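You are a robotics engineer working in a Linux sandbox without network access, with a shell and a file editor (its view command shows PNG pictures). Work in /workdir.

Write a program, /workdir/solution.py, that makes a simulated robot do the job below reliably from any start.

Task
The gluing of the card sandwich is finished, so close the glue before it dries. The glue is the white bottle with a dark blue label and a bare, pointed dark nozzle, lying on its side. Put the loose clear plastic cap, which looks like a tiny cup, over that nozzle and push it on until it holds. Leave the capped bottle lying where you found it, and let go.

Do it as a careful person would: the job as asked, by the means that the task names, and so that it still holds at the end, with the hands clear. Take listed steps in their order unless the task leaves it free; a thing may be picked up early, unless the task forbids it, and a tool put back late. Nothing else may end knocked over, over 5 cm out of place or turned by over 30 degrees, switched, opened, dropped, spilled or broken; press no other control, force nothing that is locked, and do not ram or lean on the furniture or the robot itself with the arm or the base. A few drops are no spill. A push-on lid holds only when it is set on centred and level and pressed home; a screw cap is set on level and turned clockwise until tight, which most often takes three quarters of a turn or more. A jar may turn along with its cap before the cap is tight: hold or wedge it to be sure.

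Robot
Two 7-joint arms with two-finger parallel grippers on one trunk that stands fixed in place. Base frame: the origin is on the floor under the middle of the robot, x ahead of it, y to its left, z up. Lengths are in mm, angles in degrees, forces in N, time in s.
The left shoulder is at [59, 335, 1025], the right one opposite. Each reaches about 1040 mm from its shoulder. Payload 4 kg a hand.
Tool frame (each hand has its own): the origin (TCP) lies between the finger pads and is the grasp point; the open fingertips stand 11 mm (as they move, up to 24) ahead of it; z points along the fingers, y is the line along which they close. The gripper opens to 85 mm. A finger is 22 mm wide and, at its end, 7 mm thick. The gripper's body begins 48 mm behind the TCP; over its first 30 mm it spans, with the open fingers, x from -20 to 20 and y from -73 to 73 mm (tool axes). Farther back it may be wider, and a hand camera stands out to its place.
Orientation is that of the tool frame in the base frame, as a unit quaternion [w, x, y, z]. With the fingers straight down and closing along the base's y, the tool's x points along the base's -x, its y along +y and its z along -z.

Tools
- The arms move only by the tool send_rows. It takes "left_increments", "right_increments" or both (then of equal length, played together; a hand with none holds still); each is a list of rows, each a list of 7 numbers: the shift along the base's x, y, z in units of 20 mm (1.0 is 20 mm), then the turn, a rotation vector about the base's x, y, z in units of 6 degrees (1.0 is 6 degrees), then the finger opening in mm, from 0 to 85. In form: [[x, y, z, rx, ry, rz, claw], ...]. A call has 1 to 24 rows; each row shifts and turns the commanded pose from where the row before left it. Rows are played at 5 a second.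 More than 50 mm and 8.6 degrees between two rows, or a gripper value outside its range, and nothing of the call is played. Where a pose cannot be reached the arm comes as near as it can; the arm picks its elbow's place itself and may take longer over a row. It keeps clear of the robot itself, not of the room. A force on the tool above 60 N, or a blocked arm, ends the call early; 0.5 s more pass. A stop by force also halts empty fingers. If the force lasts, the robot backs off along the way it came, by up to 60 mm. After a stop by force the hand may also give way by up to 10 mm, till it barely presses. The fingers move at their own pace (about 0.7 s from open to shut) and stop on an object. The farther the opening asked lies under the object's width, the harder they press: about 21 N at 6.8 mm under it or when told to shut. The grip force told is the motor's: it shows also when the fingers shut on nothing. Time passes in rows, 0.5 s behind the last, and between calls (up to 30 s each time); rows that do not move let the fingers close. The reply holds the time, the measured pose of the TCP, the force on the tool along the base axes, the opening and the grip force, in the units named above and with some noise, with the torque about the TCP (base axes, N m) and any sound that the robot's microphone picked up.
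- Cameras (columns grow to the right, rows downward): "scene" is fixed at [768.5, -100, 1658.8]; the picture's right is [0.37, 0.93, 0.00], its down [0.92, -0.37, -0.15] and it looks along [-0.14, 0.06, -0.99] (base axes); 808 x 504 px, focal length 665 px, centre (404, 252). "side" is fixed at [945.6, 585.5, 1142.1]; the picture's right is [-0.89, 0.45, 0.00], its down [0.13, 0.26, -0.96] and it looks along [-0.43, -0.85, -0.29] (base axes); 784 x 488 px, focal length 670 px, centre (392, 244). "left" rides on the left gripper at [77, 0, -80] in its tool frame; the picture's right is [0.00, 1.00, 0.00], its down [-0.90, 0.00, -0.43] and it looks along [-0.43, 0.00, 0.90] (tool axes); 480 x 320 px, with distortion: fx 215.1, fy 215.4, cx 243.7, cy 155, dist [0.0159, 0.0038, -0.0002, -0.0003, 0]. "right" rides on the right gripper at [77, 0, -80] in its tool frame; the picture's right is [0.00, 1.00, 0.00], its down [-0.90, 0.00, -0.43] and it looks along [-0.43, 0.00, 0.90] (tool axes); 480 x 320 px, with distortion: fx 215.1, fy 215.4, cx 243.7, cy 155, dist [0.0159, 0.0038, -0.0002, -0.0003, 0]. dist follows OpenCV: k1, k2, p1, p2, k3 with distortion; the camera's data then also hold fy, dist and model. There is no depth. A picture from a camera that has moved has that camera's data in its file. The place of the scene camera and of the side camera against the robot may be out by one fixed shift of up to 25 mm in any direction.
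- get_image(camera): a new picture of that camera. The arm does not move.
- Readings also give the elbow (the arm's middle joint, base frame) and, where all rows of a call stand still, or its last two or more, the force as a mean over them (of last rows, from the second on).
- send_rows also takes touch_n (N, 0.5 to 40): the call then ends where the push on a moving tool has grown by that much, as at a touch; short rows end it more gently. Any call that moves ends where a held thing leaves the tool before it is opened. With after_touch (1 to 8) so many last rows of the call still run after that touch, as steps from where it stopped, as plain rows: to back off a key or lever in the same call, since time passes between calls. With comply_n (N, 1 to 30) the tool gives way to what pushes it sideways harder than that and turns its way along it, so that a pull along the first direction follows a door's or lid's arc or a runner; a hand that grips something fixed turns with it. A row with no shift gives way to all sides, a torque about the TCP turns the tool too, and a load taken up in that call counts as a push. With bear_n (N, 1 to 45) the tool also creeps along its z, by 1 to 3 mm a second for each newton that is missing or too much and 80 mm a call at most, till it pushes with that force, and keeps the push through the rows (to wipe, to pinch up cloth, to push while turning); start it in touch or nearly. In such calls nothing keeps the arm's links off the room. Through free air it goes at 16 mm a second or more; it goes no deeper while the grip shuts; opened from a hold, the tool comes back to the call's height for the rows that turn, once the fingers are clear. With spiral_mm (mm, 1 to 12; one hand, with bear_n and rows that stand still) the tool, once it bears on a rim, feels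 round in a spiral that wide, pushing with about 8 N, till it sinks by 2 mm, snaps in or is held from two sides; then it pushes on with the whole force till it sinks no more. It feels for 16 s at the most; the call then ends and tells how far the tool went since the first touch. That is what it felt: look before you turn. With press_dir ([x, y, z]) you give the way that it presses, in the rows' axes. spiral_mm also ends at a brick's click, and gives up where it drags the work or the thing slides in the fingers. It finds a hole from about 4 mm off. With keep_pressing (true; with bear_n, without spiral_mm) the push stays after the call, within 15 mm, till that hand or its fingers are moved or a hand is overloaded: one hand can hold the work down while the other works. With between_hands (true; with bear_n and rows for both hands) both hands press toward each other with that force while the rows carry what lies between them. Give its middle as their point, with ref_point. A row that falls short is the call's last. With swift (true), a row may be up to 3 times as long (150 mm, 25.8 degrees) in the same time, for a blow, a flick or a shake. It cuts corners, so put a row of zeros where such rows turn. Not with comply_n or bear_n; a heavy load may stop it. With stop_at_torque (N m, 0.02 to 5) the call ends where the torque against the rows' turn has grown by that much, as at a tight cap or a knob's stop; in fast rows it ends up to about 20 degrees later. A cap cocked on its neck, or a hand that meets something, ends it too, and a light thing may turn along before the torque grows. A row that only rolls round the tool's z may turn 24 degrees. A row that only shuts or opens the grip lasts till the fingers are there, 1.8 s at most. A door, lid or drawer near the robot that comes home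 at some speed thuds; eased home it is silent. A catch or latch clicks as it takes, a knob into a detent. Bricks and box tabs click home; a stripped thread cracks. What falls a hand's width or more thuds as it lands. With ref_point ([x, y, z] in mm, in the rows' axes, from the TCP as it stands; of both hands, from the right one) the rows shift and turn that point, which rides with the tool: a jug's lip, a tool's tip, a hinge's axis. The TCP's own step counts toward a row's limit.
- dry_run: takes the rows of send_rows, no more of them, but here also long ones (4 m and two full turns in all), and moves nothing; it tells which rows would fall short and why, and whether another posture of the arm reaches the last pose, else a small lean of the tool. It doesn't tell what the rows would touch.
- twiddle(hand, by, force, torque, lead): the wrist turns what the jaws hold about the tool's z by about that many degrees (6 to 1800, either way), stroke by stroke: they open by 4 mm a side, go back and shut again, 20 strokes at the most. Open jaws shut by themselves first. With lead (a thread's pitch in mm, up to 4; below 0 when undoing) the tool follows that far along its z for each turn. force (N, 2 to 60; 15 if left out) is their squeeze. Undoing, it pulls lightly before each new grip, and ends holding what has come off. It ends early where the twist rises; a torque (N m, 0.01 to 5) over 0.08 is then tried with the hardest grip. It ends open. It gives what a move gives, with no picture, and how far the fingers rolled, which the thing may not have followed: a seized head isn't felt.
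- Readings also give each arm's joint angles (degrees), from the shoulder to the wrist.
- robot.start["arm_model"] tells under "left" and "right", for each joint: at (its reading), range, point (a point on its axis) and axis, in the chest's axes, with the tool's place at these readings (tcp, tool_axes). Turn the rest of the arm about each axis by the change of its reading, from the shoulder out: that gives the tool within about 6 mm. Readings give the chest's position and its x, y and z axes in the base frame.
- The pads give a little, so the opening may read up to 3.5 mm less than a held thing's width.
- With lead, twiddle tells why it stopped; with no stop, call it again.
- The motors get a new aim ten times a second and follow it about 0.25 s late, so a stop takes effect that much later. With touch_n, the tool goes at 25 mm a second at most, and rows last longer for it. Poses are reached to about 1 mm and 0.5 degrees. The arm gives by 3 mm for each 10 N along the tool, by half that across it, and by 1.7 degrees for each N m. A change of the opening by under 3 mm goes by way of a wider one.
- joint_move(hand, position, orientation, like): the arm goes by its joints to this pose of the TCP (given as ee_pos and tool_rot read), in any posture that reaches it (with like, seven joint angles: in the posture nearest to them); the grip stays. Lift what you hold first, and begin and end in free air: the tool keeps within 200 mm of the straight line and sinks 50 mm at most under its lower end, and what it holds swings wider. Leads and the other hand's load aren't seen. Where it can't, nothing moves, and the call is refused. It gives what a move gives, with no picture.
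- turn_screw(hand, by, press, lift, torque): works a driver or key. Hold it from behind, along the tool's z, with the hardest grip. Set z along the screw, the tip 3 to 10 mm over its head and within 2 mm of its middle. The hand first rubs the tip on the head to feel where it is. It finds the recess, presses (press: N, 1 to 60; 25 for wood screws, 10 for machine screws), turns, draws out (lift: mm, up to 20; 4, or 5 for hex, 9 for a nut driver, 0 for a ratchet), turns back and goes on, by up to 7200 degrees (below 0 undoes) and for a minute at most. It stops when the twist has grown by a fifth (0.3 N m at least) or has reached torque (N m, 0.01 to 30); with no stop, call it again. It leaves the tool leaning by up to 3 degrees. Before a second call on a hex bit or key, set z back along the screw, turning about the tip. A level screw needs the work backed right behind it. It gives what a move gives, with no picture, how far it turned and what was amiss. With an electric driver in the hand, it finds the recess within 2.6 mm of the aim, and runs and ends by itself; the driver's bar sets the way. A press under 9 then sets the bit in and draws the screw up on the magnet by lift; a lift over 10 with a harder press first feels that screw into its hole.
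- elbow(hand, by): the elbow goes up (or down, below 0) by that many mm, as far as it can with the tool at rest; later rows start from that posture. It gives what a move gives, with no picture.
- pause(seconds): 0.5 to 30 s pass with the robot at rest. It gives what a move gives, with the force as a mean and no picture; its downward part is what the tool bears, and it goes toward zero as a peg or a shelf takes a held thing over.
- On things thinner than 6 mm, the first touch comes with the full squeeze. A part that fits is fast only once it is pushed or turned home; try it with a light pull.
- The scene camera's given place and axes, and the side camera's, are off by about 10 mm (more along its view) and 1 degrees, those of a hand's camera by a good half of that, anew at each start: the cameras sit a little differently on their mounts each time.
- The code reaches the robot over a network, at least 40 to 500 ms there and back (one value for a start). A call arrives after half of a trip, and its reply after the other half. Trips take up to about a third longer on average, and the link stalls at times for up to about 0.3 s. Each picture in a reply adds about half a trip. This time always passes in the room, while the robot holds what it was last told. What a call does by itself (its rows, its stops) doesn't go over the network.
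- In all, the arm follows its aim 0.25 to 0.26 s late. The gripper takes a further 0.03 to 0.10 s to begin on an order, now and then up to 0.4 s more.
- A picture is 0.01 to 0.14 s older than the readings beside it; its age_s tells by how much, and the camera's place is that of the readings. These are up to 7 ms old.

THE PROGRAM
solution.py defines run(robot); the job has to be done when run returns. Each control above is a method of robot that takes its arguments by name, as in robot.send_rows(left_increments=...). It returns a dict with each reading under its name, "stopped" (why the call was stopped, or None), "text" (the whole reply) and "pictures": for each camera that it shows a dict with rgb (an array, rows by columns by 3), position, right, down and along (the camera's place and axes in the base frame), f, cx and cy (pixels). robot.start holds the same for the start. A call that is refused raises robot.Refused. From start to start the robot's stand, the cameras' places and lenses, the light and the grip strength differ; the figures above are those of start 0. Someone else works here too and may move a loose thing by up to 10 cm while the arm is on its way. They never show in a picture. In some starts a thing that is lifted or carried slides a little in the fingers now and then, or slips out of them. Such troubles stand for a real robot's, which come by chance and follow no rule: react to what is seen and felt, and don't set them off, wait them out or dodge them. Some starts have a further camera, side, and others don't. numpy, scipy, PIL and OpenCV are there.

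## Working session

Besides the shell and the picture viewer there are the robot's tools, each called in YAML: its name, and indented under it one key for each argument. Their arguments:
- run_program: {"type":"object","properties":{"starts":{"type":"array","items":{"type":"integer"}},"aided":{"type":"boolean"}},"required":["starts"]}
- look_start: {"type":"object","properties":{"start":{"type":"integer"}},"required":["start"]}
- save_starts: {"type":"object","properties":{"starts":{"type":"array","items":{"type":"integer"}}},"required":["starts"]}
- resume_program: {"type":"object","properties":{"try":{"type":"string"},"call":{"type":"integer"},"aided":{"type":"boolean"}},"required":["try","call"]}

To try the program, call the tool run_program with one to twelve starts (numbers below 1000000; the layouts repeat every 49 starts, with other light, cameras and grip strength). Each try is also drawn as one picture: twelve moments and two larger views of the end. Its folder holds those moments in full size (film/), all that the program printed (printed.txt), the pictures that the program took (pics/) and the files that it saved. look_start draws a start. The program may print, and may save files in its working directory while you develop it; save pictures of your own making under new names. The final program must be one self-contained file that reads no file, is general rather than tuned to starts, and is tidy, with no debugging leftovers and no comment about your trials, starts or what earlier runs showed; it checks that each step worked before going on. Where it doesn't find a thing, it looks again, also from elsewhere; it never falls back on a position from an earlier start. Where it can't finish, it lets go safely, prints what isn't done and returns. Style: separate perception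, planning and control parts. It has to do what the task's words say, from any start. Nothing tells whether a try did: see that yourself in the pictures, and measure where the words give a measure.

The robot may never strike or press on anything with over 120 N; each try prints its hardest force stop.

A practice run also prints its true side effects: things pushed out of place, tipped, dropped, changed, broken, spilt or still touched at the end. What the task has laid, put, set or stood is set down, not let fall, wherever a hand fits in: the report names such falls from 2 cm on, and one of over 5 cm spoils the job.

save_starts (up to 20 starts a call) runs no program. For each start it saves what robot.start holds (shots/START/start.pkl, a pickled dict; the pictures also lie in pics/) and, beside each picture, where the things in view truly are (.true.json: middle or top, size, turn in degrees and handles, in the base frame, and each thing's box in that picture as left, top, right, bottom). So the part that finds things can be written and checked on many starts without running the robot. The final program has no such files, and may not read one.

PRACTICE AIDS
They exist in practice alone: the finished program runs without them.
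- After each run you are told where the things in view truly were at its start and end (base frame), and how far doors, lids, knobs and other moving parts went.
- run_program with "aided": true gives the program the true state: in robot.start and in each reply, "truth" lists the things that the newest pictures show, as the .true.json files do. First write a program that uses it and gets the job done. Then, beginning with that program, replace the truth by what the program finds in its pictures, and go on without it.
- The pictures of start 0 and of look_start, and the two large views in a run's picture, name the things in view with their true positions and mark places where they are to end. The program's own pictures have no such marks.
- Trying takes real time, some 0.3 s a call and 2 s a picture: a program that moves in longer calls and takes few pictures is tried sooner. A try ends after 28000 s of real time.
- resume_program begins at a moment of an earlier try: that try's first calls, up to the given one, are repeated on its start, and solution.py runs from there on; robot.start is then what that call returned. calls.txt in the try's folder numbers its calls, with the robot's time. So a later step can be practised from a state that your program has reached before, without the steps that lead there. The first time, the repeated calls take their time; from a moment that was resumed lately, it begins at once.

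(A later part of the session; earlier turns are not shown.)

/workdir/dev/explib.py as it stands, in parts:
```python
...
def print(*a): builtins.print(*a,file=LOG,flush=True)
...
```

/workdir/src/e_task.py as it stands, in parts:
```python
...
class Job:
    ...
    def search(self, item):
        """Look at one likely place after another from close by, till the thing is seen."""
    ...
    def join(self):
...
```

run_program:
  starts: [136,237,338,439,540,641,742,843,944,1045,1146,1247]

```text
start 136: the program ran to its end; ended at 272 s after 159 calls; force stops 0; side effects: none; picture: runs/029_start136/film.png
truly, at the start (base frame, mm): glue bottle middle [741.0, -163.0, 779.0], turned 155.0 degrees; clear glue cap middle [770.0, 150.0, 779.0], turned -90.0 degrees
truly, at the end (base frame, mm): glue bottle middle [740.0, -161.0, 780.0], turned 156.0 degrees; clear glue cap middle [717.0, -210.0, 781.0], turned 155.0 degrees
truly, parts that move: inner tile bottom flap turns from 180 (shut) to 0 (open) degrees: 12.1 at the start, 12.1 to 12.1 on the way, 12.1 at the end; inner tile right flap turns from 180 (shut) to 0 (open) degrees: 28.1 at the start, 28.1 to 28.1 on the way, 28.1 at the end; outer tile bottom flap turns from 180 (shut) to 0 (open) degrees: 10.1 at the start, 10.1 to 10.1 on the way, 10.1 at the end; inner tile left flap turns from 180 (shut) to 0 (open) degrees: 16.1 at the start, 16.1 to 16.1 on the way, 16.1 at the end; outer tile right flap turns from 180 (shut) to 0 (open) degrees: 14.1 at the start, 14.1 to 14.1 on the way, 14.1 at the end; outer tile left flap turns from 180 (shut) to 0 (open) degrees: 9.1 at the start, 9.1 to 9.1 on the way, 9.1 at the end; inner tile top flap turns from 180 (shut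) to 0 (open) degrees: 34.1 at the start, 34.1 to 34.1 on the way, 34.1 at the end; outer tile top flap turns from 180 (shut) to 0 (open) degrees: 30.1 at the start, 30.1 to 30.1 on the way, 30.1 at the end
Trouble: the bottle is not between the fingers.
Trouble: the cap's rim kept catching on the collar.
Done: the glue is closed and lies where it was found.

start 237: the program ran to its end; ended at 190 s after 101 calls; force stops 0; side effects: none; picture: runs/029_start237/film.png
truly, at the start (base frame, mm): glue bottle middle [791.0, -163.0, 779.0], turned 155.0 degrees; clear glue cap middle [820.0, 150.0, 779.0], turned -90.0 degrees
truly, at the end (base frame, mm): glue bottle middle [800.0, -166.0, 780.0], turned 155.0 degrees; clear glue cap middle [778.0, -214.0, 781.0], turned 155.0 degrees
truly, parts that move: inner tile bottom flap turns from 180 (shut) to 0 (open) degrees: 12.1 at the start, 12.1 to 12.1 on the way, 12.1 at the end; inner tile right flap turns from 180 (shut) to 0 (open) degrees: 28.1 at the start, 28.1 to 28.1 on the way, 28.1 at the end; outer tile bottom flap turns from 180 (shut) to 0 (open) degrees: 10.1 at the start, 10.1 to 10.1 on the way, 10.1 at the end; inner tile left flap turns from 180 (shut) to 0 (open) degrees: 16.1 at the start, 16.1 to 16.1 on the way, 16.1 at the end; outer tile right flap turns from 180 (shut) to 0 (open) degrees: 14.1 at the start, 14.1 to 14.1 on the way, 14.1 at the end; outer tile left flap turns from 180 (shut) to 0 (open) degrees: 9.1 at the start, 9.1 to 9.1 on the way, 9.1 at the end; inner tile top flap turns from 180 (shut) to 0 (open) degrees: 34.1 at the start, 34.1 to 34.1 on the way, 34.1 at the end
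Done: the glue is closed and lies where it was found.

start 338: the program ran to its end; ended at 202 s after 105 calls; force stops 0; side effects: none; picture: runs/029_start338/film.png
truly, at the start (base frame, mm): glue bottle middle [741.0, -163.0, 779.0], turned 155.0 degrees; clear glue cap middle [770.0, 150.0, 779.0], turned -90.0 degrees
truly, at the end (base frame, mm): glue bottle middle [749.0, -167.0, 780.0], turned 155.0 degrees; clear glue cap middle [726.0, -215.0, 781.0], turned 155.0 degrees
truly, parts that move: inner tile bottom flap turns from 180 (shut) to 0 (open) degrees: 12.1 at the start, 12.1 to 12.1 on the way, 12.1 at the end; inner tile right flap turns from 180 (shut) to 0 (open) degrees: 28.1 at the start, 28.1 to 28.1 on the way, 28.1 at the end; outer tile bottom flap turns from 180 (shut) to 0 (open) degrees: 10.1 at the start, 10.1 to 10.1 on the way, 10.1 at the end; inner tile left flap turns from 180 (shut) to 0 (open) degrees: 16.1 at the start, 16.1 to 16.1 on the way, 16.1 at the end; outer tile right flap turns from 180 (shut) to 0 (open) degrees: 14.1 at the start, 14.1 to 14.1 on the way, 14.1 at the end; outer tile left flap turns from 180 (shut) to 0 (open) degrees: 9.1 at the start, 9.1 to 9.1 on the way, 9.1 at the end; inner tile top flap turns from 180 (shut) to 0 (open) degrees: 34.1 at the start, 34.1 to 34.1 on the way, 34.1 at the end; outer tile top flap turns from 180 (shut) to 0 (open) degrees: 30.1 at the start, 30.1 to 30.1 on the way, 30.1 at the end
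Done: the glue is closed and lies where it was found.

start 439: the program ran to its end; ended at 172 s after 98 calls; force stops 0; side effects: none; picture: runs/029_start439/film.png
truly, at the start (base frame, mm): glue bottle middle [791.0, -163.0, 779.0], turned 155.0 degrees
truly, at the end (base frame, mm): glue bottle middle [791.0, -161.0, 780.0], turned 155.0 degrees; clear glue cap middle [768.0, -210.0, 781.0], turned 155.0 degrees
truly, parts that move: inner tile bottom flap turns from 180 (shut) to 0 (open) degrees: 12.1 at the start, 12.1 to 12.1 on the way, 12.1 at the end; inner tile right flap turns from 180 (shut) to 0 (open) degrees: 28.1 at the start, 28.1 to 28.1 on the way, 28.1 at the end; outer tile bottom flap turns from 180 (shut) to 0 (open) degrees: 10.1 at the start, 10.1 to 10.1 on the way, 10.1 at the end; inner tile left flap turns from 180 (shut) to 0 (open) degrees: 16.1 at the start, 16.1 to 16.1 on the way, 16.1 at the end; outer tile right flap turns from 180 (shut) to 0 (open) degrees: 14.1 at the start, 14.1 to 14.1 on the way, 14.1 at the end; outer tile left flap turns from 180 (shut) to 0 (open) degrees: 9.1 at the start, 9.1 to 9.1 on the way, 9.1 at the end; inner tile top flap turns from 180 (shut) to 0 (open) degrees: 34.1 at the start, 34.1 to 34.1 on the way, 34.1 at the end
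Done: the glue is closed and lies where it was found.

start 540: the program ran to its end; ended at 202 s after 96 calls; force stops 0; side effects: none; picture: runs/029_start540/film.png
truly, at the start (base frame, mm): glue bottle middle [741.0, -213.0, 779.0], turned 155.0 degrees; clear glue cap middle [770.0, 100.0, 779.0], turned -90.0 degrees
truly, at the end (base frame, mm): glue bottle middle [734.0, -204.0, 780.0], turned 155.0 degrees; clear glue cap middle [711.0, -252.0, 781.0], turned 155.0 degrees
truly, parts that move: inner tile bottom flap turns from 180 (shut) to 0 (open) degrees: 12.1 at the start, 12.1 to 12.1 on the way, 12.1 at the end; inner tile right flap turns from 180 (shut) to 0 (open) degrees: 28.1 at the start, 28.1 to 28.1 on the way, 28.1 at the end; inner tile left flap turns from 180 (shut) to 0 (open) degrees: 16.1 at the start, 16.1 to 16.1 on the way, 16.1 at the end; outer tile bottom flap turns from 180 (shut) to 0 (open) degrees: 10.1 at the start, 10.1 to 10.1 on the way, 10.1 at the end; outer tile right flap turns from 180 (shut) to 0 (open) degrees: 14.1 at the start, 14.1 to 14.1 on the way, 14.1 at the end; outer tile left flap turns from 180 (shut) to 0 (open) degrees: 9.1 at the start, 9.1 to 9.1 on the way, 9.1 at the end; inner tile top flap turns from 180 (shut) to 0 (open) degrees: 34.1 at the start, 34.1 to 34.1 on the way, 34.1 at the end
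Done: the glue is closed and lies where it was found.

start 641: the program ran to its end; ended at 172 s after 85 calls; force stops 0; side effects: none; picture: runs/029_start641/film.png
truly, at the start (base frame, mm): glue bottle middle [741.0, -163.0, 779.0], turned 155.0 degrees; clear glue cap middle [770.0, 150.0, 779.0], turned -90.0 degrees
truly, at the end (base frame, mm): glue bottle middle [740.0, -162.0, 780.0], turned 156.0 degrees; clear glue cap middle [718.0, -210.0, 781.0], turned 156.0 degrees
truly, parts that move: inner tile bottom flap turns from 180 (shut) to 0 (open) degrees: 12.1 at the start, 12.1 to 12.1 on the way, 12.1 at the end; inner tile right flap turns from 180 (shut) to 0 (open) degrees: 28.1 at the start, 28.1 to 28.1 on the way, 28.1 at the end; outer tile bottom flap turns from 180 (shut) to 0 (open) degrees: 10.1 at the start, 10.1 to 10.1 on the way, 10.1 at the end; inner tile left flap turns from 180 (shut) to 0 (open) degrees: 16.1 at the start, 16.1 to 16.1 on the way, 16.1 at the end; outer tile right flap turns from 180 (shut) to 0 (open) degrees: 14.1 at the start, 14.1 to 14.1 on the way, 14.1 at the end; outer tile left flap turns from 180 (shut) to 0 (open) degrees: 9.1 at the start, 9.1 to 9.1 on the way, 9.1 at the end; inner tile top flap turns from 180 (shut) to 0 (open) degrees: 34.1 at the start, 34.1 to 34.1 on the way, 34.1 at the end
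Done: the glue is closed and lies where it was found.

start 742: the program ran to its end; ended at 169 s after 87 calls; force stops 0; side effects: none; picture: runs/029_start742/film.png
truly, at the start (base frame, mm): glue bottle middle [741.0, -213.0, 779.0], turned 155.0 degrees; clear glue cap middle [770.0, 100.0, 779.0], turned -90.0 degrees
truly, at the end (base frame, mm): glue bottle middle [737.0, -212.0, 780.0], turned 156.0 degrees; clear glue cap middle [716.0, -261.0, 781.0], turned 156.0 degrees
truly, parts that move: inner tile bottom flap turns from 180 (shut) to 0 (open) degrees: 12.1 at the start, 12.1 to 12.1 on the way, 12.1 at the end; inner tile right flap turns from 180 (shut) to 0 (open) degrees: 28.1 at the start, 28.1 to 28.1 on the way, 28.1 at the end; outer tile bottom flap turns from 180 (shut) to 0 (open) degrees: 10.1 at the start, 10.1 to 10.1 on the way, 10.1 at the end; inner tile left flap turns from 180 (shut) to 0 (open) degrees: 16.1 at the start, 16.1 to 16.1 on the way, 16.1 at the end; outer tile right flap turns from 180 (shut) to 0 (open) degrees: 14.1 at the start, 14.1 to 14.1 on the way, 14.1 at the end; outer tile left flap turns from 180 (shut) to 0 (open) degrees: 9.1 at the start, 9.1 to 9.1 on the way, 9.1 at the end; inner tile top flap turns from 180 (shut) to 0 (open) degrees: 34.1 at the start, 34.1 to 34.1 on the way, 34.1 at the end
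Done: the glue is closed and lies where it was found.

start 843: the program ran to its end; ended at 238 s after 109 calls; force stops 0; side effects: none; picture: runs/029_start843/film.png
truly, at the start (base frame, mm): glue bottle middle [741.0, -163.0, 779.0], turned 155.0 degrees; clear glue cap middle [770.0, 150.0, 779.0], turned -90.0 degrees
truly, at the end (base frame, mm): glue bottle middle [740.0, -167.0, 780.0], turned -27.0 degrees; clear glue cap middle [716.0, -214.0, 781.0], turned 152.0 degrees
truly, parts that move: inner tile bottom flap turns from 180 (shut) to 0 (open) degrees: 12.1 at the start, 12.1 to 12.1 on the way, 12.1 at the end; inner tile right flap turns from 180 (shut) to 0 (open) degrees: 28.1 at the start, 28.1 to 28.1 on the way, 28.1 at the end; inner tile left flap turns from 180 (shut) to 0 (open) degrees: 16.1 at the start, 16.1 to 16.1 on the way, 16.1 at the end; outer tile bottom flap turns from 180 (shut) to 0 (open) degrees: 10.1 at the start, 10.1 to 10.1 on the way, 10.1 at the end; outer tile right flap turns from 180 (shut) to 0 (open) degrees: 14.1 at the start, 14.1 to 14.1 on the way, 14.1 at the end; outer tile left flap turns from 180 (shut) to 0 (open) degrees: 9.1 at the start, 9.1 to 9.1 on the way, 9.1 at the end; inner tile top flap turns from 180 (shut) to 0 (open) degrees: 34.1 at the start, 34.1 to 34.1 on the way, 34.1 at the end
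Trouble: the bottle is not between the fingers.
Done: the glue is closed and lies where it was found.

start 944: the program ran to its end; ended at 165 s after 69 calls; force stops 0; side effects: none; picture: runs/029_start944/film.png
truly, at the start (base frame, mm): glue bottle middle [741.0, -213.0, 779.0], turned 155.0 degrees; clear glue cap middle [770.0, 100.0, 779.0], turned -90.0 degrees
truly, at the end (base frame, mm): glue bottle middle [742.0, -211.0, 780.0], turned 157.0 degrees; clear glue cap middle [721.0, -260.0, 781.0], turned 156.0 degrees
truly, parts that move: inner tile bottom flap turns from 180 (shut) to 0 (open) degrees: 12.1 at the start, 12.1 to 12.1 on the way, 12.1 at the end; inner tile right flap turns from 180 (shut) to 0 (open) degrees: 28.1 at the start, 28.1 to 28.1 on the way, 28.1 at the end; outer tile bottom flap turns from 180 (shut) to 0 (open) degrees: 10.1 at the start, 10.1 to 10.1 on the way, 10.1 at the end; inner tile left flap turns from 180 (shut) to 0 (open) degrees: 16.1 at the start, 16.1 to 16.1 on the way, 16.1 at the end; outer tile right flap turns from 180 (shut) to 0 (open) degrees: 14.1 at the start, 14.1 to 14.1 on the way, 14.1 at the end; outer tile left flap turns from 180 (shut) to 0 (open) degrees: 9.1 at the start, 9.1 to 9.1 on the way, 9.1 at the end; inner tile top flap turns from 180 (shut) to 0 (open) degrees: 34.1 at the start, 34.1 to 34.1 on the way, 34.1 at the end
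Done: the glue is closed and lies where it was found.

start 1045: the program ran to its end; ended at 223 s after 116 calls; force stops 0; side effects: none; picture: runs/029_start1045/film.png
truly, at the start (base frame, mm): glue bottle middle [741.0, -163.0, 779.0], turned 155.0 degrees; clear glue cap middle [770.0, 150.0, 779.0], turned -90.0 degrees
truly, at the end (base frame, mm): glue bottle middle [744.0, -168.0, 780.0], turned 160.0 degrees; clear glue cap middle [722.0, -217.0, 781.0], turned 155.0 degrees
truly, parts that move: inner tile bottom flap turns from 180 (shut) to 0 (open) degrees: 12.1 at the start, 12.1 to 12.1 on the way, 12.1 at the end; inner tile right flap turns from 180 (shut) to 0 (open) degrees: 28.1 at the start, 28.1 to 28.1 on the way, 28.1 at the end; outer tile bottom flap turns from 180 (shut) to 0 (open) degrees: 10.1 at the start, 10.1 to 10.1 on the way, 10.1 at the end; inner tile left flap turns from 180 (shut) to 0 (open) degrees: 16.1 at the start, 16.1 to 16.1 on the way, 16.1 at the end; outer tile right flap turns from 180 (shut) to 0 (open) degrees: 14.1 at the start, 14.1 to 14.1 on the way, 14.1 at the end; outer tile left flap turns from 180 (shut) to 0 (open) degrees: 9.1 at the start, 9.1 to 9.1 on the way, 9.1 at the end; inner tile top flap turns from 180 (shut) to 0 (open) degrees: 34.1 at the start, 34.1 to 34.1 on the way, 34.1 at the end
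Trouble: the bottle is not between the fingers.
Done: the glue is closed and lies where it was found.

start 1146: the program ran to its end; ended at 608 s after 349 calls; force stops 0; side effects: glue bottle/cap tipped; glue bottle was pushed out of place; picture: runs/029_start1146/film.png
truly, at the start (base frame, mm): glue bottle middle [741.0, -213.0, 779.0], turned 155.0 degrees; clear glue cap middle [770.0, 100.0, 779.0], turned -90.0 degrees
truly, at the end (base frame, mm): glue bottle middle [721.0, 113.0, 780.0], turned -104.0 degrees; clear glue cap middle [775.0, 100.0, 780.0], turned -105.0 degrees
truly, parts that move: inner tile bottom flap turns from 180 (shut) to 0 (open) degrees: 12.1 at the start, 12.1 to 12.1 on the way, 12.1 at the end; inner tile right flap turns from 180 (shut) to 0 (open) degrees: 28.1 at the start, 28.1 to 28.1 on the way, 28.1 at the end; outer tile bottom flap turns from 180 (shut) to 0 (open) degrees: 10.1 at the start, 10.1 to 10.1 on the way, 10.1 at the end; inner tile left flap turns from 180 (shut) to 0 (open) degrees: 16.1 at the start, 16.1 to 16.1 on the way, 16.1 at the end; outer tile right flap turns from 180 (shut) to 0 (open) degrees: 14.1 at the start, 14.1 to 14.1 on the way, 14.1 at the end; outer tile left flap turns from 180 (shut) to 0 (open) degrees: 9.1 at the start, 9.1 to 9.1 on the way, 9.1 at the end; inner tile top flap turns from 180 (shut) to 0 (open) degrees: 34.1 at the start, 34.1 to 34.1 on the way, 34.1 at the end; outer tile top flap turns from 180 (shut) to 0 (open) degrees: 30.1 at the start, 30.1 to 30.1 on the way, 30.1 at the end
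Trouble: the bottle is not between the fingers.
Trouble: the bottle was not found.
Trouble: the bottle was not found.
Trouble: the bottle was not found.
Not done: the cap is not on the glue bottle.

start 1247: the program ran to its end; ended at 585 s after 346 calls; force stops 0; side effects: none; picture: runs/029_start1247/film.png
truly, at the start (base frame, mm): glue bottle middle [741.0, -163.0, 779.0], turned 155.0 degrees; clear glue cap middle [770.0, 150.0, 779.0], turned -90.0 degrees
truly, at the end (base frame, mm): glue bottle middle [739.0, -166.0, 780.0], turned 155.0 degrees; clear glue cap middle [716.0, -214.0, 781.0], turned -26.0 degrees
truly, parts that move: inner tile bottom flap turns from 180 (shut) to 0 (open) degrees: 12.1 at the start, 12.1 to 12.1 on the way, 12.1 at the end; inner tile right flap turns from 180 (shut) to 0 (open) degrees: 28.1 at the start, 28.1 to 28.1 on the way, 28.1 at the end; outer tile bottom flap turns from 180 (shut) to 0 (open) degrees: 10.1 at the start, 10.1 to 10.1 on the way, 10.1 at the end; inner tile left flap turns from 180 (shut) to 0 (open) degrees: 16.1 at the start, 16.1 to 16.1 on the way, 16.1 at the end; outer tile right flap turns from 180 (shut) to 0 (open) degrees: 14.1 at the start, 14.1 to 14.1 on the way, 14.1 at the end; outer tile left flap turns from 180 (shut) to 0 (open) degrees: 9.1 at the start, 9.1 to 9.1 on the way, 9.1 at the end; inner tile top flap turns from 180 (shut) to 0 (open) degrees: 34.1 at the start, 34.1 to 34.1 on the way, 34.1 at the end; outer tile top flap turns from 180 (shut) to 0 (open) degrees: 30.1 at the start, 30.1 to 30.1 on the way, 30.1 at the end
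Trouble: the cap is not between the fingers.
Trouble: the bottle is not between the fingers.
Trouble: the cap is not between the fingers.
Trouble: the cap is not between the fingers.
Trouble: the cap is not between the fingers.
Trouble: the cap has slid between the fingers.
Trouble: the cap has slid between the fingers.
Trouble: the cap is not between the fingers.
Done: the glue is closed and lies where it was found.
```

```bash
cd /workdir; sed -n 40,85p runs/029_start1146/calls.txt | cut -c1-200; ls runs/029_start1146/pics | head -30
```

```text
40 104.3 s send_rows
41 104.6 s get_image
42 105.3 s dry_run
43 107.1 s send_rows
44 107.4 s get_image
45 108.0 s dry_run
46 108.3 s dry_run
47 108.6 s dry_run
48 108.9 s dry_run
49 114.7 s send_rows
50 117.7 s send_rows
51 117.9 s get_image
52 119.5 s dry_run
53 121.0 s send_rows
54 121.3 s get_image
55 122.8 s dry_run
56 125.4 s send_rows
57 125.7 s get_image
58 129.0 s send_rows
59 129.3 s get_image
60 133.7 s send_rows
61 135.1 s send_rows
62 137.8 s send_rows
63 140.7 s send_rows
64 142.1 s send_rows
65 147.7 s send_rows
66 149.7 s send_rows
67 151.3 s send_rows
68 153.4 s send_rows
69 155.2 s send_rows
70 155.5 s dry_run
71 158.3 s send_rows
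72 158.7 s dry_run
73 159.0 s dry_run
74 164.7 s send_rows
75 169.9 s send_rows
76 170.2 s get_image
77 172.9 s dry_run
78 174.7 s send_rows
79 175.0 s get_image
80 176.6 s dry_run
81 178.5 s send_rows
82 178.8 s get_image
83 180.3 s dry_run
84 182.4 s send_rows
85 182.7 s get_image
000_left.json
000_left.png
000_right.json
000_right.png
000_scene.json
000_scene.png
000_side.json
000_side.png
011_left.json
011_left.png
012_right.json
012_right.png
016_right.json
016_right.png
020_left.json
020_left.png
024_left.json
024_left.png
032_right.json
032_right.png
052_left.json
052_left.png
055_left.json
055_left.png
063_right.json
063_right.png
067_right.json
067_right.png
070_left.json
070_left.png
```

View /workdir/runs/029_start1146/film.png

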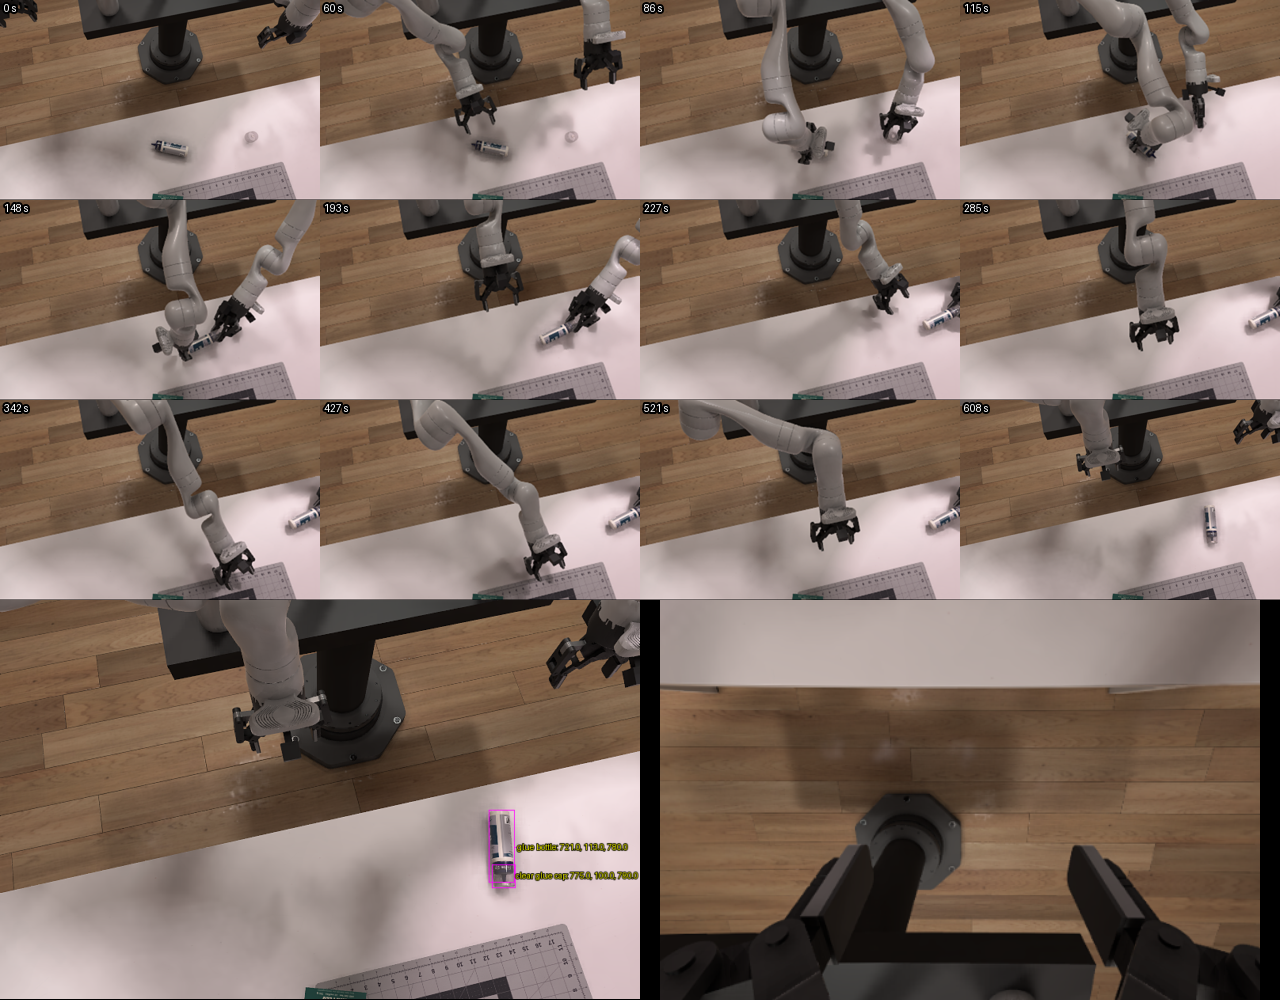

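```bash
cd /workdir && cp solution.py v/solution_029.py && cat > solution.py <<'E'
def run(robot):
    s = robot.start
    print({k: v for k, v in s.items() if k.split('_', 1)[-1] in ('ee_pos', 'contact_force', 'grip_width', 'grip_force', 'stopped', 'heard', 'torque')})
    for c in ('left', 'right'):
        r = robot.get_image(camera=c)
        print([(t['name'], t['centre'], t.get('yaw'), t.get('tilt')) for t in r.get('truth', []) if 'glue' in t['name'] and t['name'] in ('glue bottle', 'clear glue cap')])
E
```

```text
(no output)
```

resume_program:
  try: "029_start1146"
  call: 61
  aided: true

```text
start 1146: the program ran to its end; ended at 136 s after 2 calls; force stops 0; side effects: glue bottle/cap tipped; glue bottle was pushed out of place; glue bottle is still touched; glue bottle/cap is still touched; picture: runs/030_start1146/film.png
truly, at the start (base frame, mm): glue bottle middle [741.0, -213.0, 779.0], turned 155.0 degrees; clear glue cap middle [770.0, 100.0, 779.0], turned -90.0 degrees
truly, at the end (base frame, mm): glue bottle middle [749.0, -137.0, 803.0], turned 6.0 degrees; clear glue cap middle [741.0, -81.0, 812.0], turned 5.0 degrees; printed box card middle [943.0, -270.0, 762.0], turned -108.0 degrees; paper triangle middle [1003.0, -134.0, 762.0], its own corners [[995.0, -130.0, 762.0], [999.0, -147.0, 762.0], [999.0, -147.0, 762.0], [1014.0, -125.0, 762.0]], 100% lying open; inner tile bottom flap middle [1002.0, 8.0, 763.0], turned to 12.1 degrees (shut 180.0, open 0.0); dyed paper strip middle [1039.0, -206.0, 765.0], its own corners [[1006.0, -226.0, 767.0], [1016.0, -241.0, 769.0], [1073.0, -186.0, 762.0], [1073.0, -186.0, 762.0]], 100% lying open; inner tile right flap middle [1038.0, -26.0, 765.0], turned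 to 28.1 degrees (shut 180.0, open 0.0); dyed paper strip middle [1059.0, -180.0, 763.0], its own corners [[1006.0, -196.0, 762.0], [1012.0, -208.0, 763.0], [1111.0, -165.0, 764.0], [1107.0, -150.0, 763.0]], 100% lying open; bread tile middle [1038.0, 8.0, 762.0], turned -91.0 degrees; grey craft mat middle [1050.0, -50.0, 761.0], turned -90.0 degrees; wide paper strip middle [1068.0, -198.0, 762.0], its own corners [[986.0, -169.0, 762.0], [981.0, -200.0, 762.0], [1153.0, -226.0, 762.0], [1152.0, -196.0, 762.0]], 100% lying open; dyed paper strip middle [1073.0, -185.0, 763.0], its own corners [[1090.0, -151.0, 762.0], [1042.0, -208.0, 765.0], [1054.0, -219.0, 765.0], [1104.0, -161.0, 762.0]], 100% lying open; inner tile left flap middle [1039.0, 42.0, 763.0], turned to 16.1 degrees (shut 180.0, open 0.0); dyed paper strip middle [1096.0, -180.0, 762.0], its own corners [[1117.0, -139.0, 762.0], [1061.0, -211.0, 762.0], [1076.0, -222.0, 762.0], [1130.0, -148.0, 762.0]], 100% lying open; red painted card middle [1077.0, -283.0, 770.0], turned -4.0 degrees; narrow paper strip middle [1104.0, -152.0, 762.0], its own corners [[1097.0, -115.0, 762.0], [1102.0, -195.0, 763.0], [1111.0, -183.0, 763.0], [1106.0, -114.0, 762.0]], 100% lying open
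truly, parts that move: inner tile bottom flap turns from 180 (shut) to 0 (open) degrees: 12.1 at the start, 12.1 to 12.1 on the way, 12.1 at the end; inner tile right flap turns from 180 (shut) to 0 (open) degrees: 28.1 at the start, 28.1 to 28.1 on the way, 28.1 at the end; inner tile left flap turns from 180 (shut) to 0 (open) degrees: 16.1 at the start, 16.1 to 16.1 on the way, 16.1 at the end; inner tile top flap turns from 180 (shut) to 0 (open) degrees: 34.1 at the start, 34.1 to 34.1 on the way, 34.1 at the end
{'stopped': None, 'left_ee_pos': [731.7, -70.0, 821.0], 'left_contact_force': [-0.7, -1.4, -0.5], 'left_torque': [-0.04, 0.0, -0.06], 'left_grip_width': 39.6, 'left_grip_force': 20.5, 'right_ee_pos': [749.6, -164.3, 823.1], 'right_contact_force': [1.5, 1.1, -2.4], 'right_torque': [-0.05, -0.01, -0.13], 'right_grip_width': 38.4, 'right_grip_force': 11.9}
[('glue bottle', [749.0, -137.0, 803.0], 6.0, 81), ('clear glue cap', [741.0, -81.0, 812.0], 5.0, 81)]
[('glue bottle', [749.0, -137.0, 803.0], 6.0, 81), ('clear glue cap', [741.0, -81.0, 812.0], 5.0, 81)]
```

resume_program:
  try: "029_start1146"
  call: 62
  aided: true

```text
start 1146: the program ran to its end; ended at 139 s after 2 calls; force stops 0; side effects: glue bottle/cap tipped; glue bottle was pushed out of place; glue bottle is still touched; glue bottle/cap is still touched; picture: runs/031_start1146/film.png
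truly, at the start (base frame, mm): glue bottle middle [741.0, -213.0, 779.0], turned 155.0 degrees; clear glue cap middle [770.0, 100.0, 779.0], turned -90.0 degrees
truly, at the end (base frame, mm): glue bottle middle [753.0, -153.0, 800.0], turned 6.0 degrees; clear glue cap middle [746.0, -98.0, 804.0], turned 5.0 degrees; printed box card middle [943.0, -270.0, 762.0], turned -108.0 degrees; paper triangle middle [1003.0, -134.0, 762.0], its own corners [[995.0, -130.0, 762.0], [999.0, -147.0, 762.0], [999.0, -147.0, 762.0], [1014.0, -125.0, 762.0]], 100% lying open; inner tile bottom flap middle [1002.0, 8.0, 763.0], turned to 12.1 degrees (shut 180.0, open 0.0); dyed paper strip middle [1039.0, -206.0, 765.0], its own corners [[1006.0, -226.0, 767.0], [1016.0, -241.0, 769.0], [1073.0, -186.0, 762.0], [1073.0, -186.0, 762.0]], 100% lying open; inner tile right flap middle [1038.0, -26.0, 765.0], turned to 28.1 degrees (shut 180.0, open 0.0); dyed paper strip middle [1059.0, -180.0, 763.0], its own corners [[1006.0, -196.0, 762.0], [1012.0, -208.0, 763.0], [1111.0, -165.0, 764.0], [1107.0, -150.0, 763.0]], 100% lying open; grey craft mat middle [1050.0, -50.0, 761.0], turned -90.0 degrees; bread tile middle [1038.0, 8.0, 762.0], turned -91.0 degrees; wide paper strip middle [1068.0, -198.0, 762.0], its own corners [[986.0, -169.0, 762.0], [981.0, -200.0, 762.0], [1153.0, -226.0, 762.0], [1152.0, -196.0, 762.0]], 100% lying open; dyed paper strip middle [1073.0, -185.0, 763.0], its own corners [[1090.0, -151.0, 762.0], [1042.0, -208.0, 765.0], [1054.0, -219.0, 765.0], [1104.0, -161.0, 762.0]], 100% lying open; inner tile left flap middle [1039.0, 42.0, 763.0], turned to 16.1 degrees (shut 180.0, open 0.0); red painted card middle [1077.0, -283.0, 770.0], turned -4.0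 degrees; dyed paper strip middle [1096.0, -180.0, 762.0], its own corners [[1117.0, -139.0, 762.0], [1061.0, -211.0, 762.0], [1076.0, -222.0, 762.0], [1130.0, -148.0, 762.0]], 100% lying open; narrow paper strip middle [1104.0, -152.0, 762.0], its own corners [[1097.0, -115.0, 762.0], [1102.0, -195.0, 763.0], [1111.0, -183.0, 763.0], [1106.0, -114.0, 762.0]], 100% lying open
truly, parts that move: inner tile bottom flap turns from 180 (shut) to 0 (open) degrees: 12.1 at the start, 12.1 to 12.1 on the way, 12.1 at the end; inner tile left flap turns from 180 (shut) to 0 (open) degrees: 16.1 at the start, 16.1 to 16.1 on the way, 16.1 at the end; outer tile bottom flap turns from 180 (shut) to 0 (open) degrees: 10.1 at the start, 10.1 to 10.1 on the way, 10.1 at the end; inner tile right flap turns from 180 (shut) to 0 (open) degrees: 28.1 at the start, 28.1 to 28.1 on the way, 28.1 at the end
{'stopped': "stopped in row 10 (left hand): the force on the tool changed by as much as was asked; the commanded pose now lies on the row's line, as far along as the tool got", 'left_ee_pos': [737.2, -88.5, 813.9], 'left_contact_force': [0.4, -0.7, -1.0], 'left_torque': [-0.04, 0.01, 0.0], 'left_grip_width': 39.9, 'left_grip_force': 20.5, 'right_ee_pos': [752.3, -178.7, 822.6], 'right_contact_force': [0.7, -1.1, -1.4], 'right_torque': [0.03, 0.01, -0.05], 'right_grip_width': 38.5, 'right_grip_force': 11.9}
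[('glue bottle', [753.0, -152.0, 800.0], 6.0, 85), ('clear glue cap', [746.0, -98.0, 804.0], 5.0, 83)]
[('glue bottle', [753.0, -153.0, 800.0], 6.0, 85), ('clear glue cap', [746.0, -98.0, 804.0], 5.0, 83)]
```

resume_program:
  try: "029_start1146"
  call: 63
  aided: true

```text
start 1146: the program ran to its end; ended at 142 s after 2 calls; force stops 0; side effects: glue bottle was pushed out of place; glue bottle is still touched; glue bottle/cap is still touched; picture: runs/032_start1146/film.png
truly, at the start (base frame, mm): glue bottle middle [741.0, -213.0, 779.0], turned 155.0 degrees; clear glue cap middle [770.0, 100.0, 779.0], turned -90.0 degrees
truly, at the end (base frame, mm): glue bottle middle [760.0, -180.0, 791.0], turned 8.0 degrees; clear glue cap middle [749.0, -128.0, 799.0], turned 7.0 degrees; printed box card middle [943.0, -270.0, 762.0], turned -108.0 degrees; paper triangle middle [1003.0, -134.0, 762.0], its own corners [[995.0, -130.0, 762.0], [999.0, -147.0, 762.0], [999.0, -147.0, 762.0], [1014.0, -125.0, 762.0]], 100% lying open; dyed paper strip middle [1039.0, -206.0, 765.0], its own corners [[1006.0, -226.0, 767.0], [1016.0, -241.0, 769.0], [1073.0, -186.0, 762.0], [1073.0, -186.0, 762.0]], 100% lying open; inner tile bottom flap middle [1002.0, 8.0, 763.0], turned to 12.1 degrees (shut 180.0, open 0.0); dyed paper strip middle [1059.0, -180.0, 763.0], its own corners [[1006.0, -196.0, 762.0], [1012.0, -208.0, 763.0], [1111.0, -165.0, 764.0], [1107.0, -150.0, 763.0]], 100% lying open; inner tile right flap middle [1038.0, -26.0, 765.0], turned to 28.1 degrees (shut 180.0, open 0.0); grey craft mat middle [1050.0, -50.0, 761.0], turned -90.0 degrees; wide paper strip middle [1068.0, -198.0, 762.0], its own corners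 [[986.0, -169.0, 762.0], [981.0, -200.0, 762.0], [1153.0, -226.0, 762.0], [1152.0, -196.0, 762.0]], 100% lying open; dyed paper strip middle [1073.0, -185.0, 763.0], its own corners [[1090.0, -151.0, 762.0], [1042.0, -208.0, 765.0], [1054.0, -219.0, 765.0], [1104.0, -161.0, 762.0]], 100% lying open; bread tile middle [1038.0, 8.0, 762.0], turned -91.0 degrees; inner tile left flap middle [1039.0, 42.0, 763.0], turned to 16.1 degrees (shut 180.0, open 0.0); red painted card middle [1077.0, -283.0, 770.0], turned -4.0 degrees; dyed paper strip middle [1096.0, -180.0, 762.0], its own corners [[1117.0, -139.0, 762.0], [1061.0, -211.0, 762.0], [1076.0, -222.0, 762.0], [1130.0, -148.0, 762.0]], 100% lying open; narrow paper strip middle [1104.0, -152.0, 762.0], its own corners [[1097.0, -115.0, 762.0], [1102.0, -195.0, 763.0], [1111.0, -183.0, 763.0], [1106.0, -114.0, 762.0]], 100% lying open
truly, parts that move: inner tile bottom flap turns from 180 (shut) to 0 (open) degrees: 12.1 at the start, 12.1 to 12.1 on the way, 12.1 at the end; inner tile left flap turns from 180 (shut) to 0 (open) degrees: 16.1 at the start, 16.1 to 16.1 on the way, 16.1 at the end; outer tile bottom flap turns from 180 (shut) to 0 (open) degrees: 10.1 at the start, 10.1 to 10.1 on the way, 10.1 at the end; inner tile right flap turns from 180 (shut) to 0 (open) degrees: 28.1 at the start, 28.1 to 28.1 on the way, 28.1 at the end
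{'stopped': 'stopped in row 11 (right hand): the held thing left the tool; the commanded pose is now the measured one', 'left_ee_pos': [741.5, -120.3, 808.4], 'left_contact_force': [0.9, -0.6, -1.6], 'left_torque': [0.04, 0.02, 0.03], 'left_grip_width': 39.9, 'left_grip_force': 20.9, 'right_ee_pos': [752.9, -179.1, 825.0], 'right_contact_force': [0.1, -1.2, -0.1], 'right_torque': [0.01, 0.01, -0.03], 'right_grip_width': 35.3, 'right_grip_force': 0.2, 'heard': 'snap'}
[('glue bottle', [760.0, -180.0, 791.0], 8.0, 81), ('clear glue cap', [749.0, -128.0, 800.0], 7.0, 80)]
[('glue bottle', [760.0, -180.0, 791.0], 8.0, 81), ('clear glue cap', [749.0, -128.0, 799.0], 7.0, 81)]
```

```bash
cd /workdir && cp v/solution_029.py solution.py && python - <<'E'
import glob,re
rows=[];loss=[]
for f in sorted(glob.glob('runs/0[12]*/log.txt')):
    if int(f[5:8])<11: continue
    L=open(f).read().split('\n')
    for i,l in enumerate(L):
        m=re.search(r' join R n3 .*ask([\d.]+) w([\d.]+) g([\d.]+) og([\d.]+)',l)
        if m and float(m[1])<35.6 and int(f[5:8])>=14: rows.append((float(m[4]),float(m[1]),float(m[3])))
        m=re.search(r't\d+ (\S+) ([LR]) n(\d+) .*row (\d+) \((\w+) hand\): the held',l)
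        if m: loss.append((f[5:-8],m[1].split('>')[-1],m[2],m[5],m[4]))
print(' '.join(f'{a:.0f}/{b}:{c:.0f}' for a,b,c in sorted(rows)))
for x in loss: print(*x)
E
ls runs/029_start1247/pics/*.png | wc -l; grep -v dry_run runs/029_start1247/calls.txt | awk '{printf "%s:%s%s ", $1, int($2), substr($4,1,1)}'
```

```text
18/33.0:14 18/32.7:14 18/32.8:14 19/33.5:12 20/33.2:12 20/34.0:19 20/33.6:12 21/33.2:13 21/34.0:14 21/34.0:14 22/33.3:21 22/34.0:18 22/34.0:14 24/33.5:14 24/33.6:15 24/33.4:17 24/34.0:19 24/34.0:18 25/34.0:20 25/34.6:16 26/33.8:19 26/33.8:19 26/34.1:16 27/34.0:18 28/34.0:17 28/34.0:18 28/34.0:20 28/34.0:16 29/34.0:17 29/34.0:17 29/33.8:19 30/34.0:18 30/34.0:18 30/34.0:17 31/34.0:19 32/34.6:18 32/34.1:21 32/34.0:21 32/34.0:18 33/34.0:20 33/34.0:21 34/34.0:22 34/34.5:20 35/34.0:20 35/34.0:23 35/34.0:22 36/34.0:20 36/34.3:21 37/34.2:25 37/34.2:25 38/34.0:28 40/34.6:22
011_start7 set_down R right 2
011_start8 bring_together R right 10
011_start8 bring_together R right 21
012_start0 bring_together R right 24
012_start0 bring_together L left 7
012_start12 bring_together R right 24
012_start12 set_down R right 15
012_start12 set_down R right 8
012_start12 set_down R right 16
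012_start15 bring_together R right 14
012_start9 bring_together L left 9
012_start9 set_down R right 13
014_start16 inspect_cap L left 8
014_start16 inspect_cap L left 5
014_start9 inspect_cap L left 14
014_start9 bring_together R right 11
014_start9 bring_together R right 15
017_start0 bring_together R right 11
018_start0 bring_together R right 7
018_start16 bring_together R right 6
018_start16 set_down L left 12
018_start16 bring_together R right 1
018_start2 inspect_cap L left 6
018_start2 bring_together R right 10
022_start20 bring_together R right 10
022_start23 bring_together R right 9
023_start33 bring_together R right 8
023_start33 bring_together R right 18
023_start33 bring_together R right 18
023_start33 bring_together R right 13
023_start33 bring_together L left 14
024_start0 bring_together R right 7
027_start25 inspect_cap L left 4
027_start29 inspect_cap L left 7
67
3:5s 4:9s 6:14s 7:17s 8:18g 9:18g 11:31s 12:31g 14:35s 15:35g 17:39s 18:39g 20:69s 21:69g 23:73s 24:73g 25:77s 26:81s 27:83s 29:87s 30:87g 31:90s 32:94s 33:95s 34:96p 43:100s 44:101s 45:103s 46:105s 48:107s 49:107g 51:112s 52:112g 53:115s 54:119s 55:121s 64:126s 65:126g 72:132s 73:135s 74:135g 76:139s 77:139g 78:142s 79:142g 80:146s 81:150s 82:151s 83:153s 84:155s 86:158s 89:164s 90:169s 91:169g 93:174s 95:180s 96:180g 97:182s 98:186s 99:188s 100:189p 104:192s 105:192g 107:194s 108:194g 110:197s 111:197g 113:200s 114:200g 116:203s 117:204s 118:207s 119:208s 121:212s 123:217s 124:217g 126:220s 127:220g 129:224s 130:224g 132:228s 133:228g 135:236s 136:236g 138:249s 139:249g 141:257s 142:258s 143:258g 144:262s 145:266s 146:268s 150:274s 151:276s 152:278s 153:279s 156:285s 157:289s 158:289g 160:297s 161:298s 162:298g 163:301s 164:306s 165:307s 169:312s 170:312g 172:315s 173:315g 175:318s 176:320s 177:322s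 178:324s 180:327s 182:332s 183:332g 185:336s 186:336g 187:338s 188:344s 189:345s 190:346s 192:352s 193:353s 194:355s 195:356s 196:358s 197:360s 198:361s 200:365s 201:365g 203:373s 204:373g 205:375s 206:380s 207:381s 211:387s 212:391s 213:391g 215:393s 216:393g 218:396s 219:396g 221:399s 222:399g 224:402s 225:402g 226:405s 227:405g 228:408s 232:410s 233:410g 235:413s 236:413g 238:416s 239:416g 241:420s 242:420g 244:421s 245:421g 247:425s 248:425g 249:428s 250:428g 251:431s 255:434s 256:434g 258:436s 259:436g 261:439s 262:439g 264:440s 265:440g 267:444s 268:445s 269:447s 270:449s 272:452s 274:457s 275:457g 277:462s 278:463g 279:465s 280:469s 281:471s 283:476s 284:478s 285:479s 286:480s 287:482s 288:484s 290:487s 291:487g 293:495s 294:496s 295:496g 296:499s 297:504s 298:505s 302:511s 303:513s 304:513g 306:516s 307:516g 309:519s 310:519g 311:522s 312:522g 313:525s 314:527s 315:527g 316:531s 317:533s 318:535s 319:537s 320:538s 321:543s 322:545s 323:547s 324:547g 326:549s 330:554s 331:557s 332:559s 333:560s 334:561s 335:563s 336:565s 338:569s 339:569g 342:576s 343:581s 344:582s 346:585s 
```

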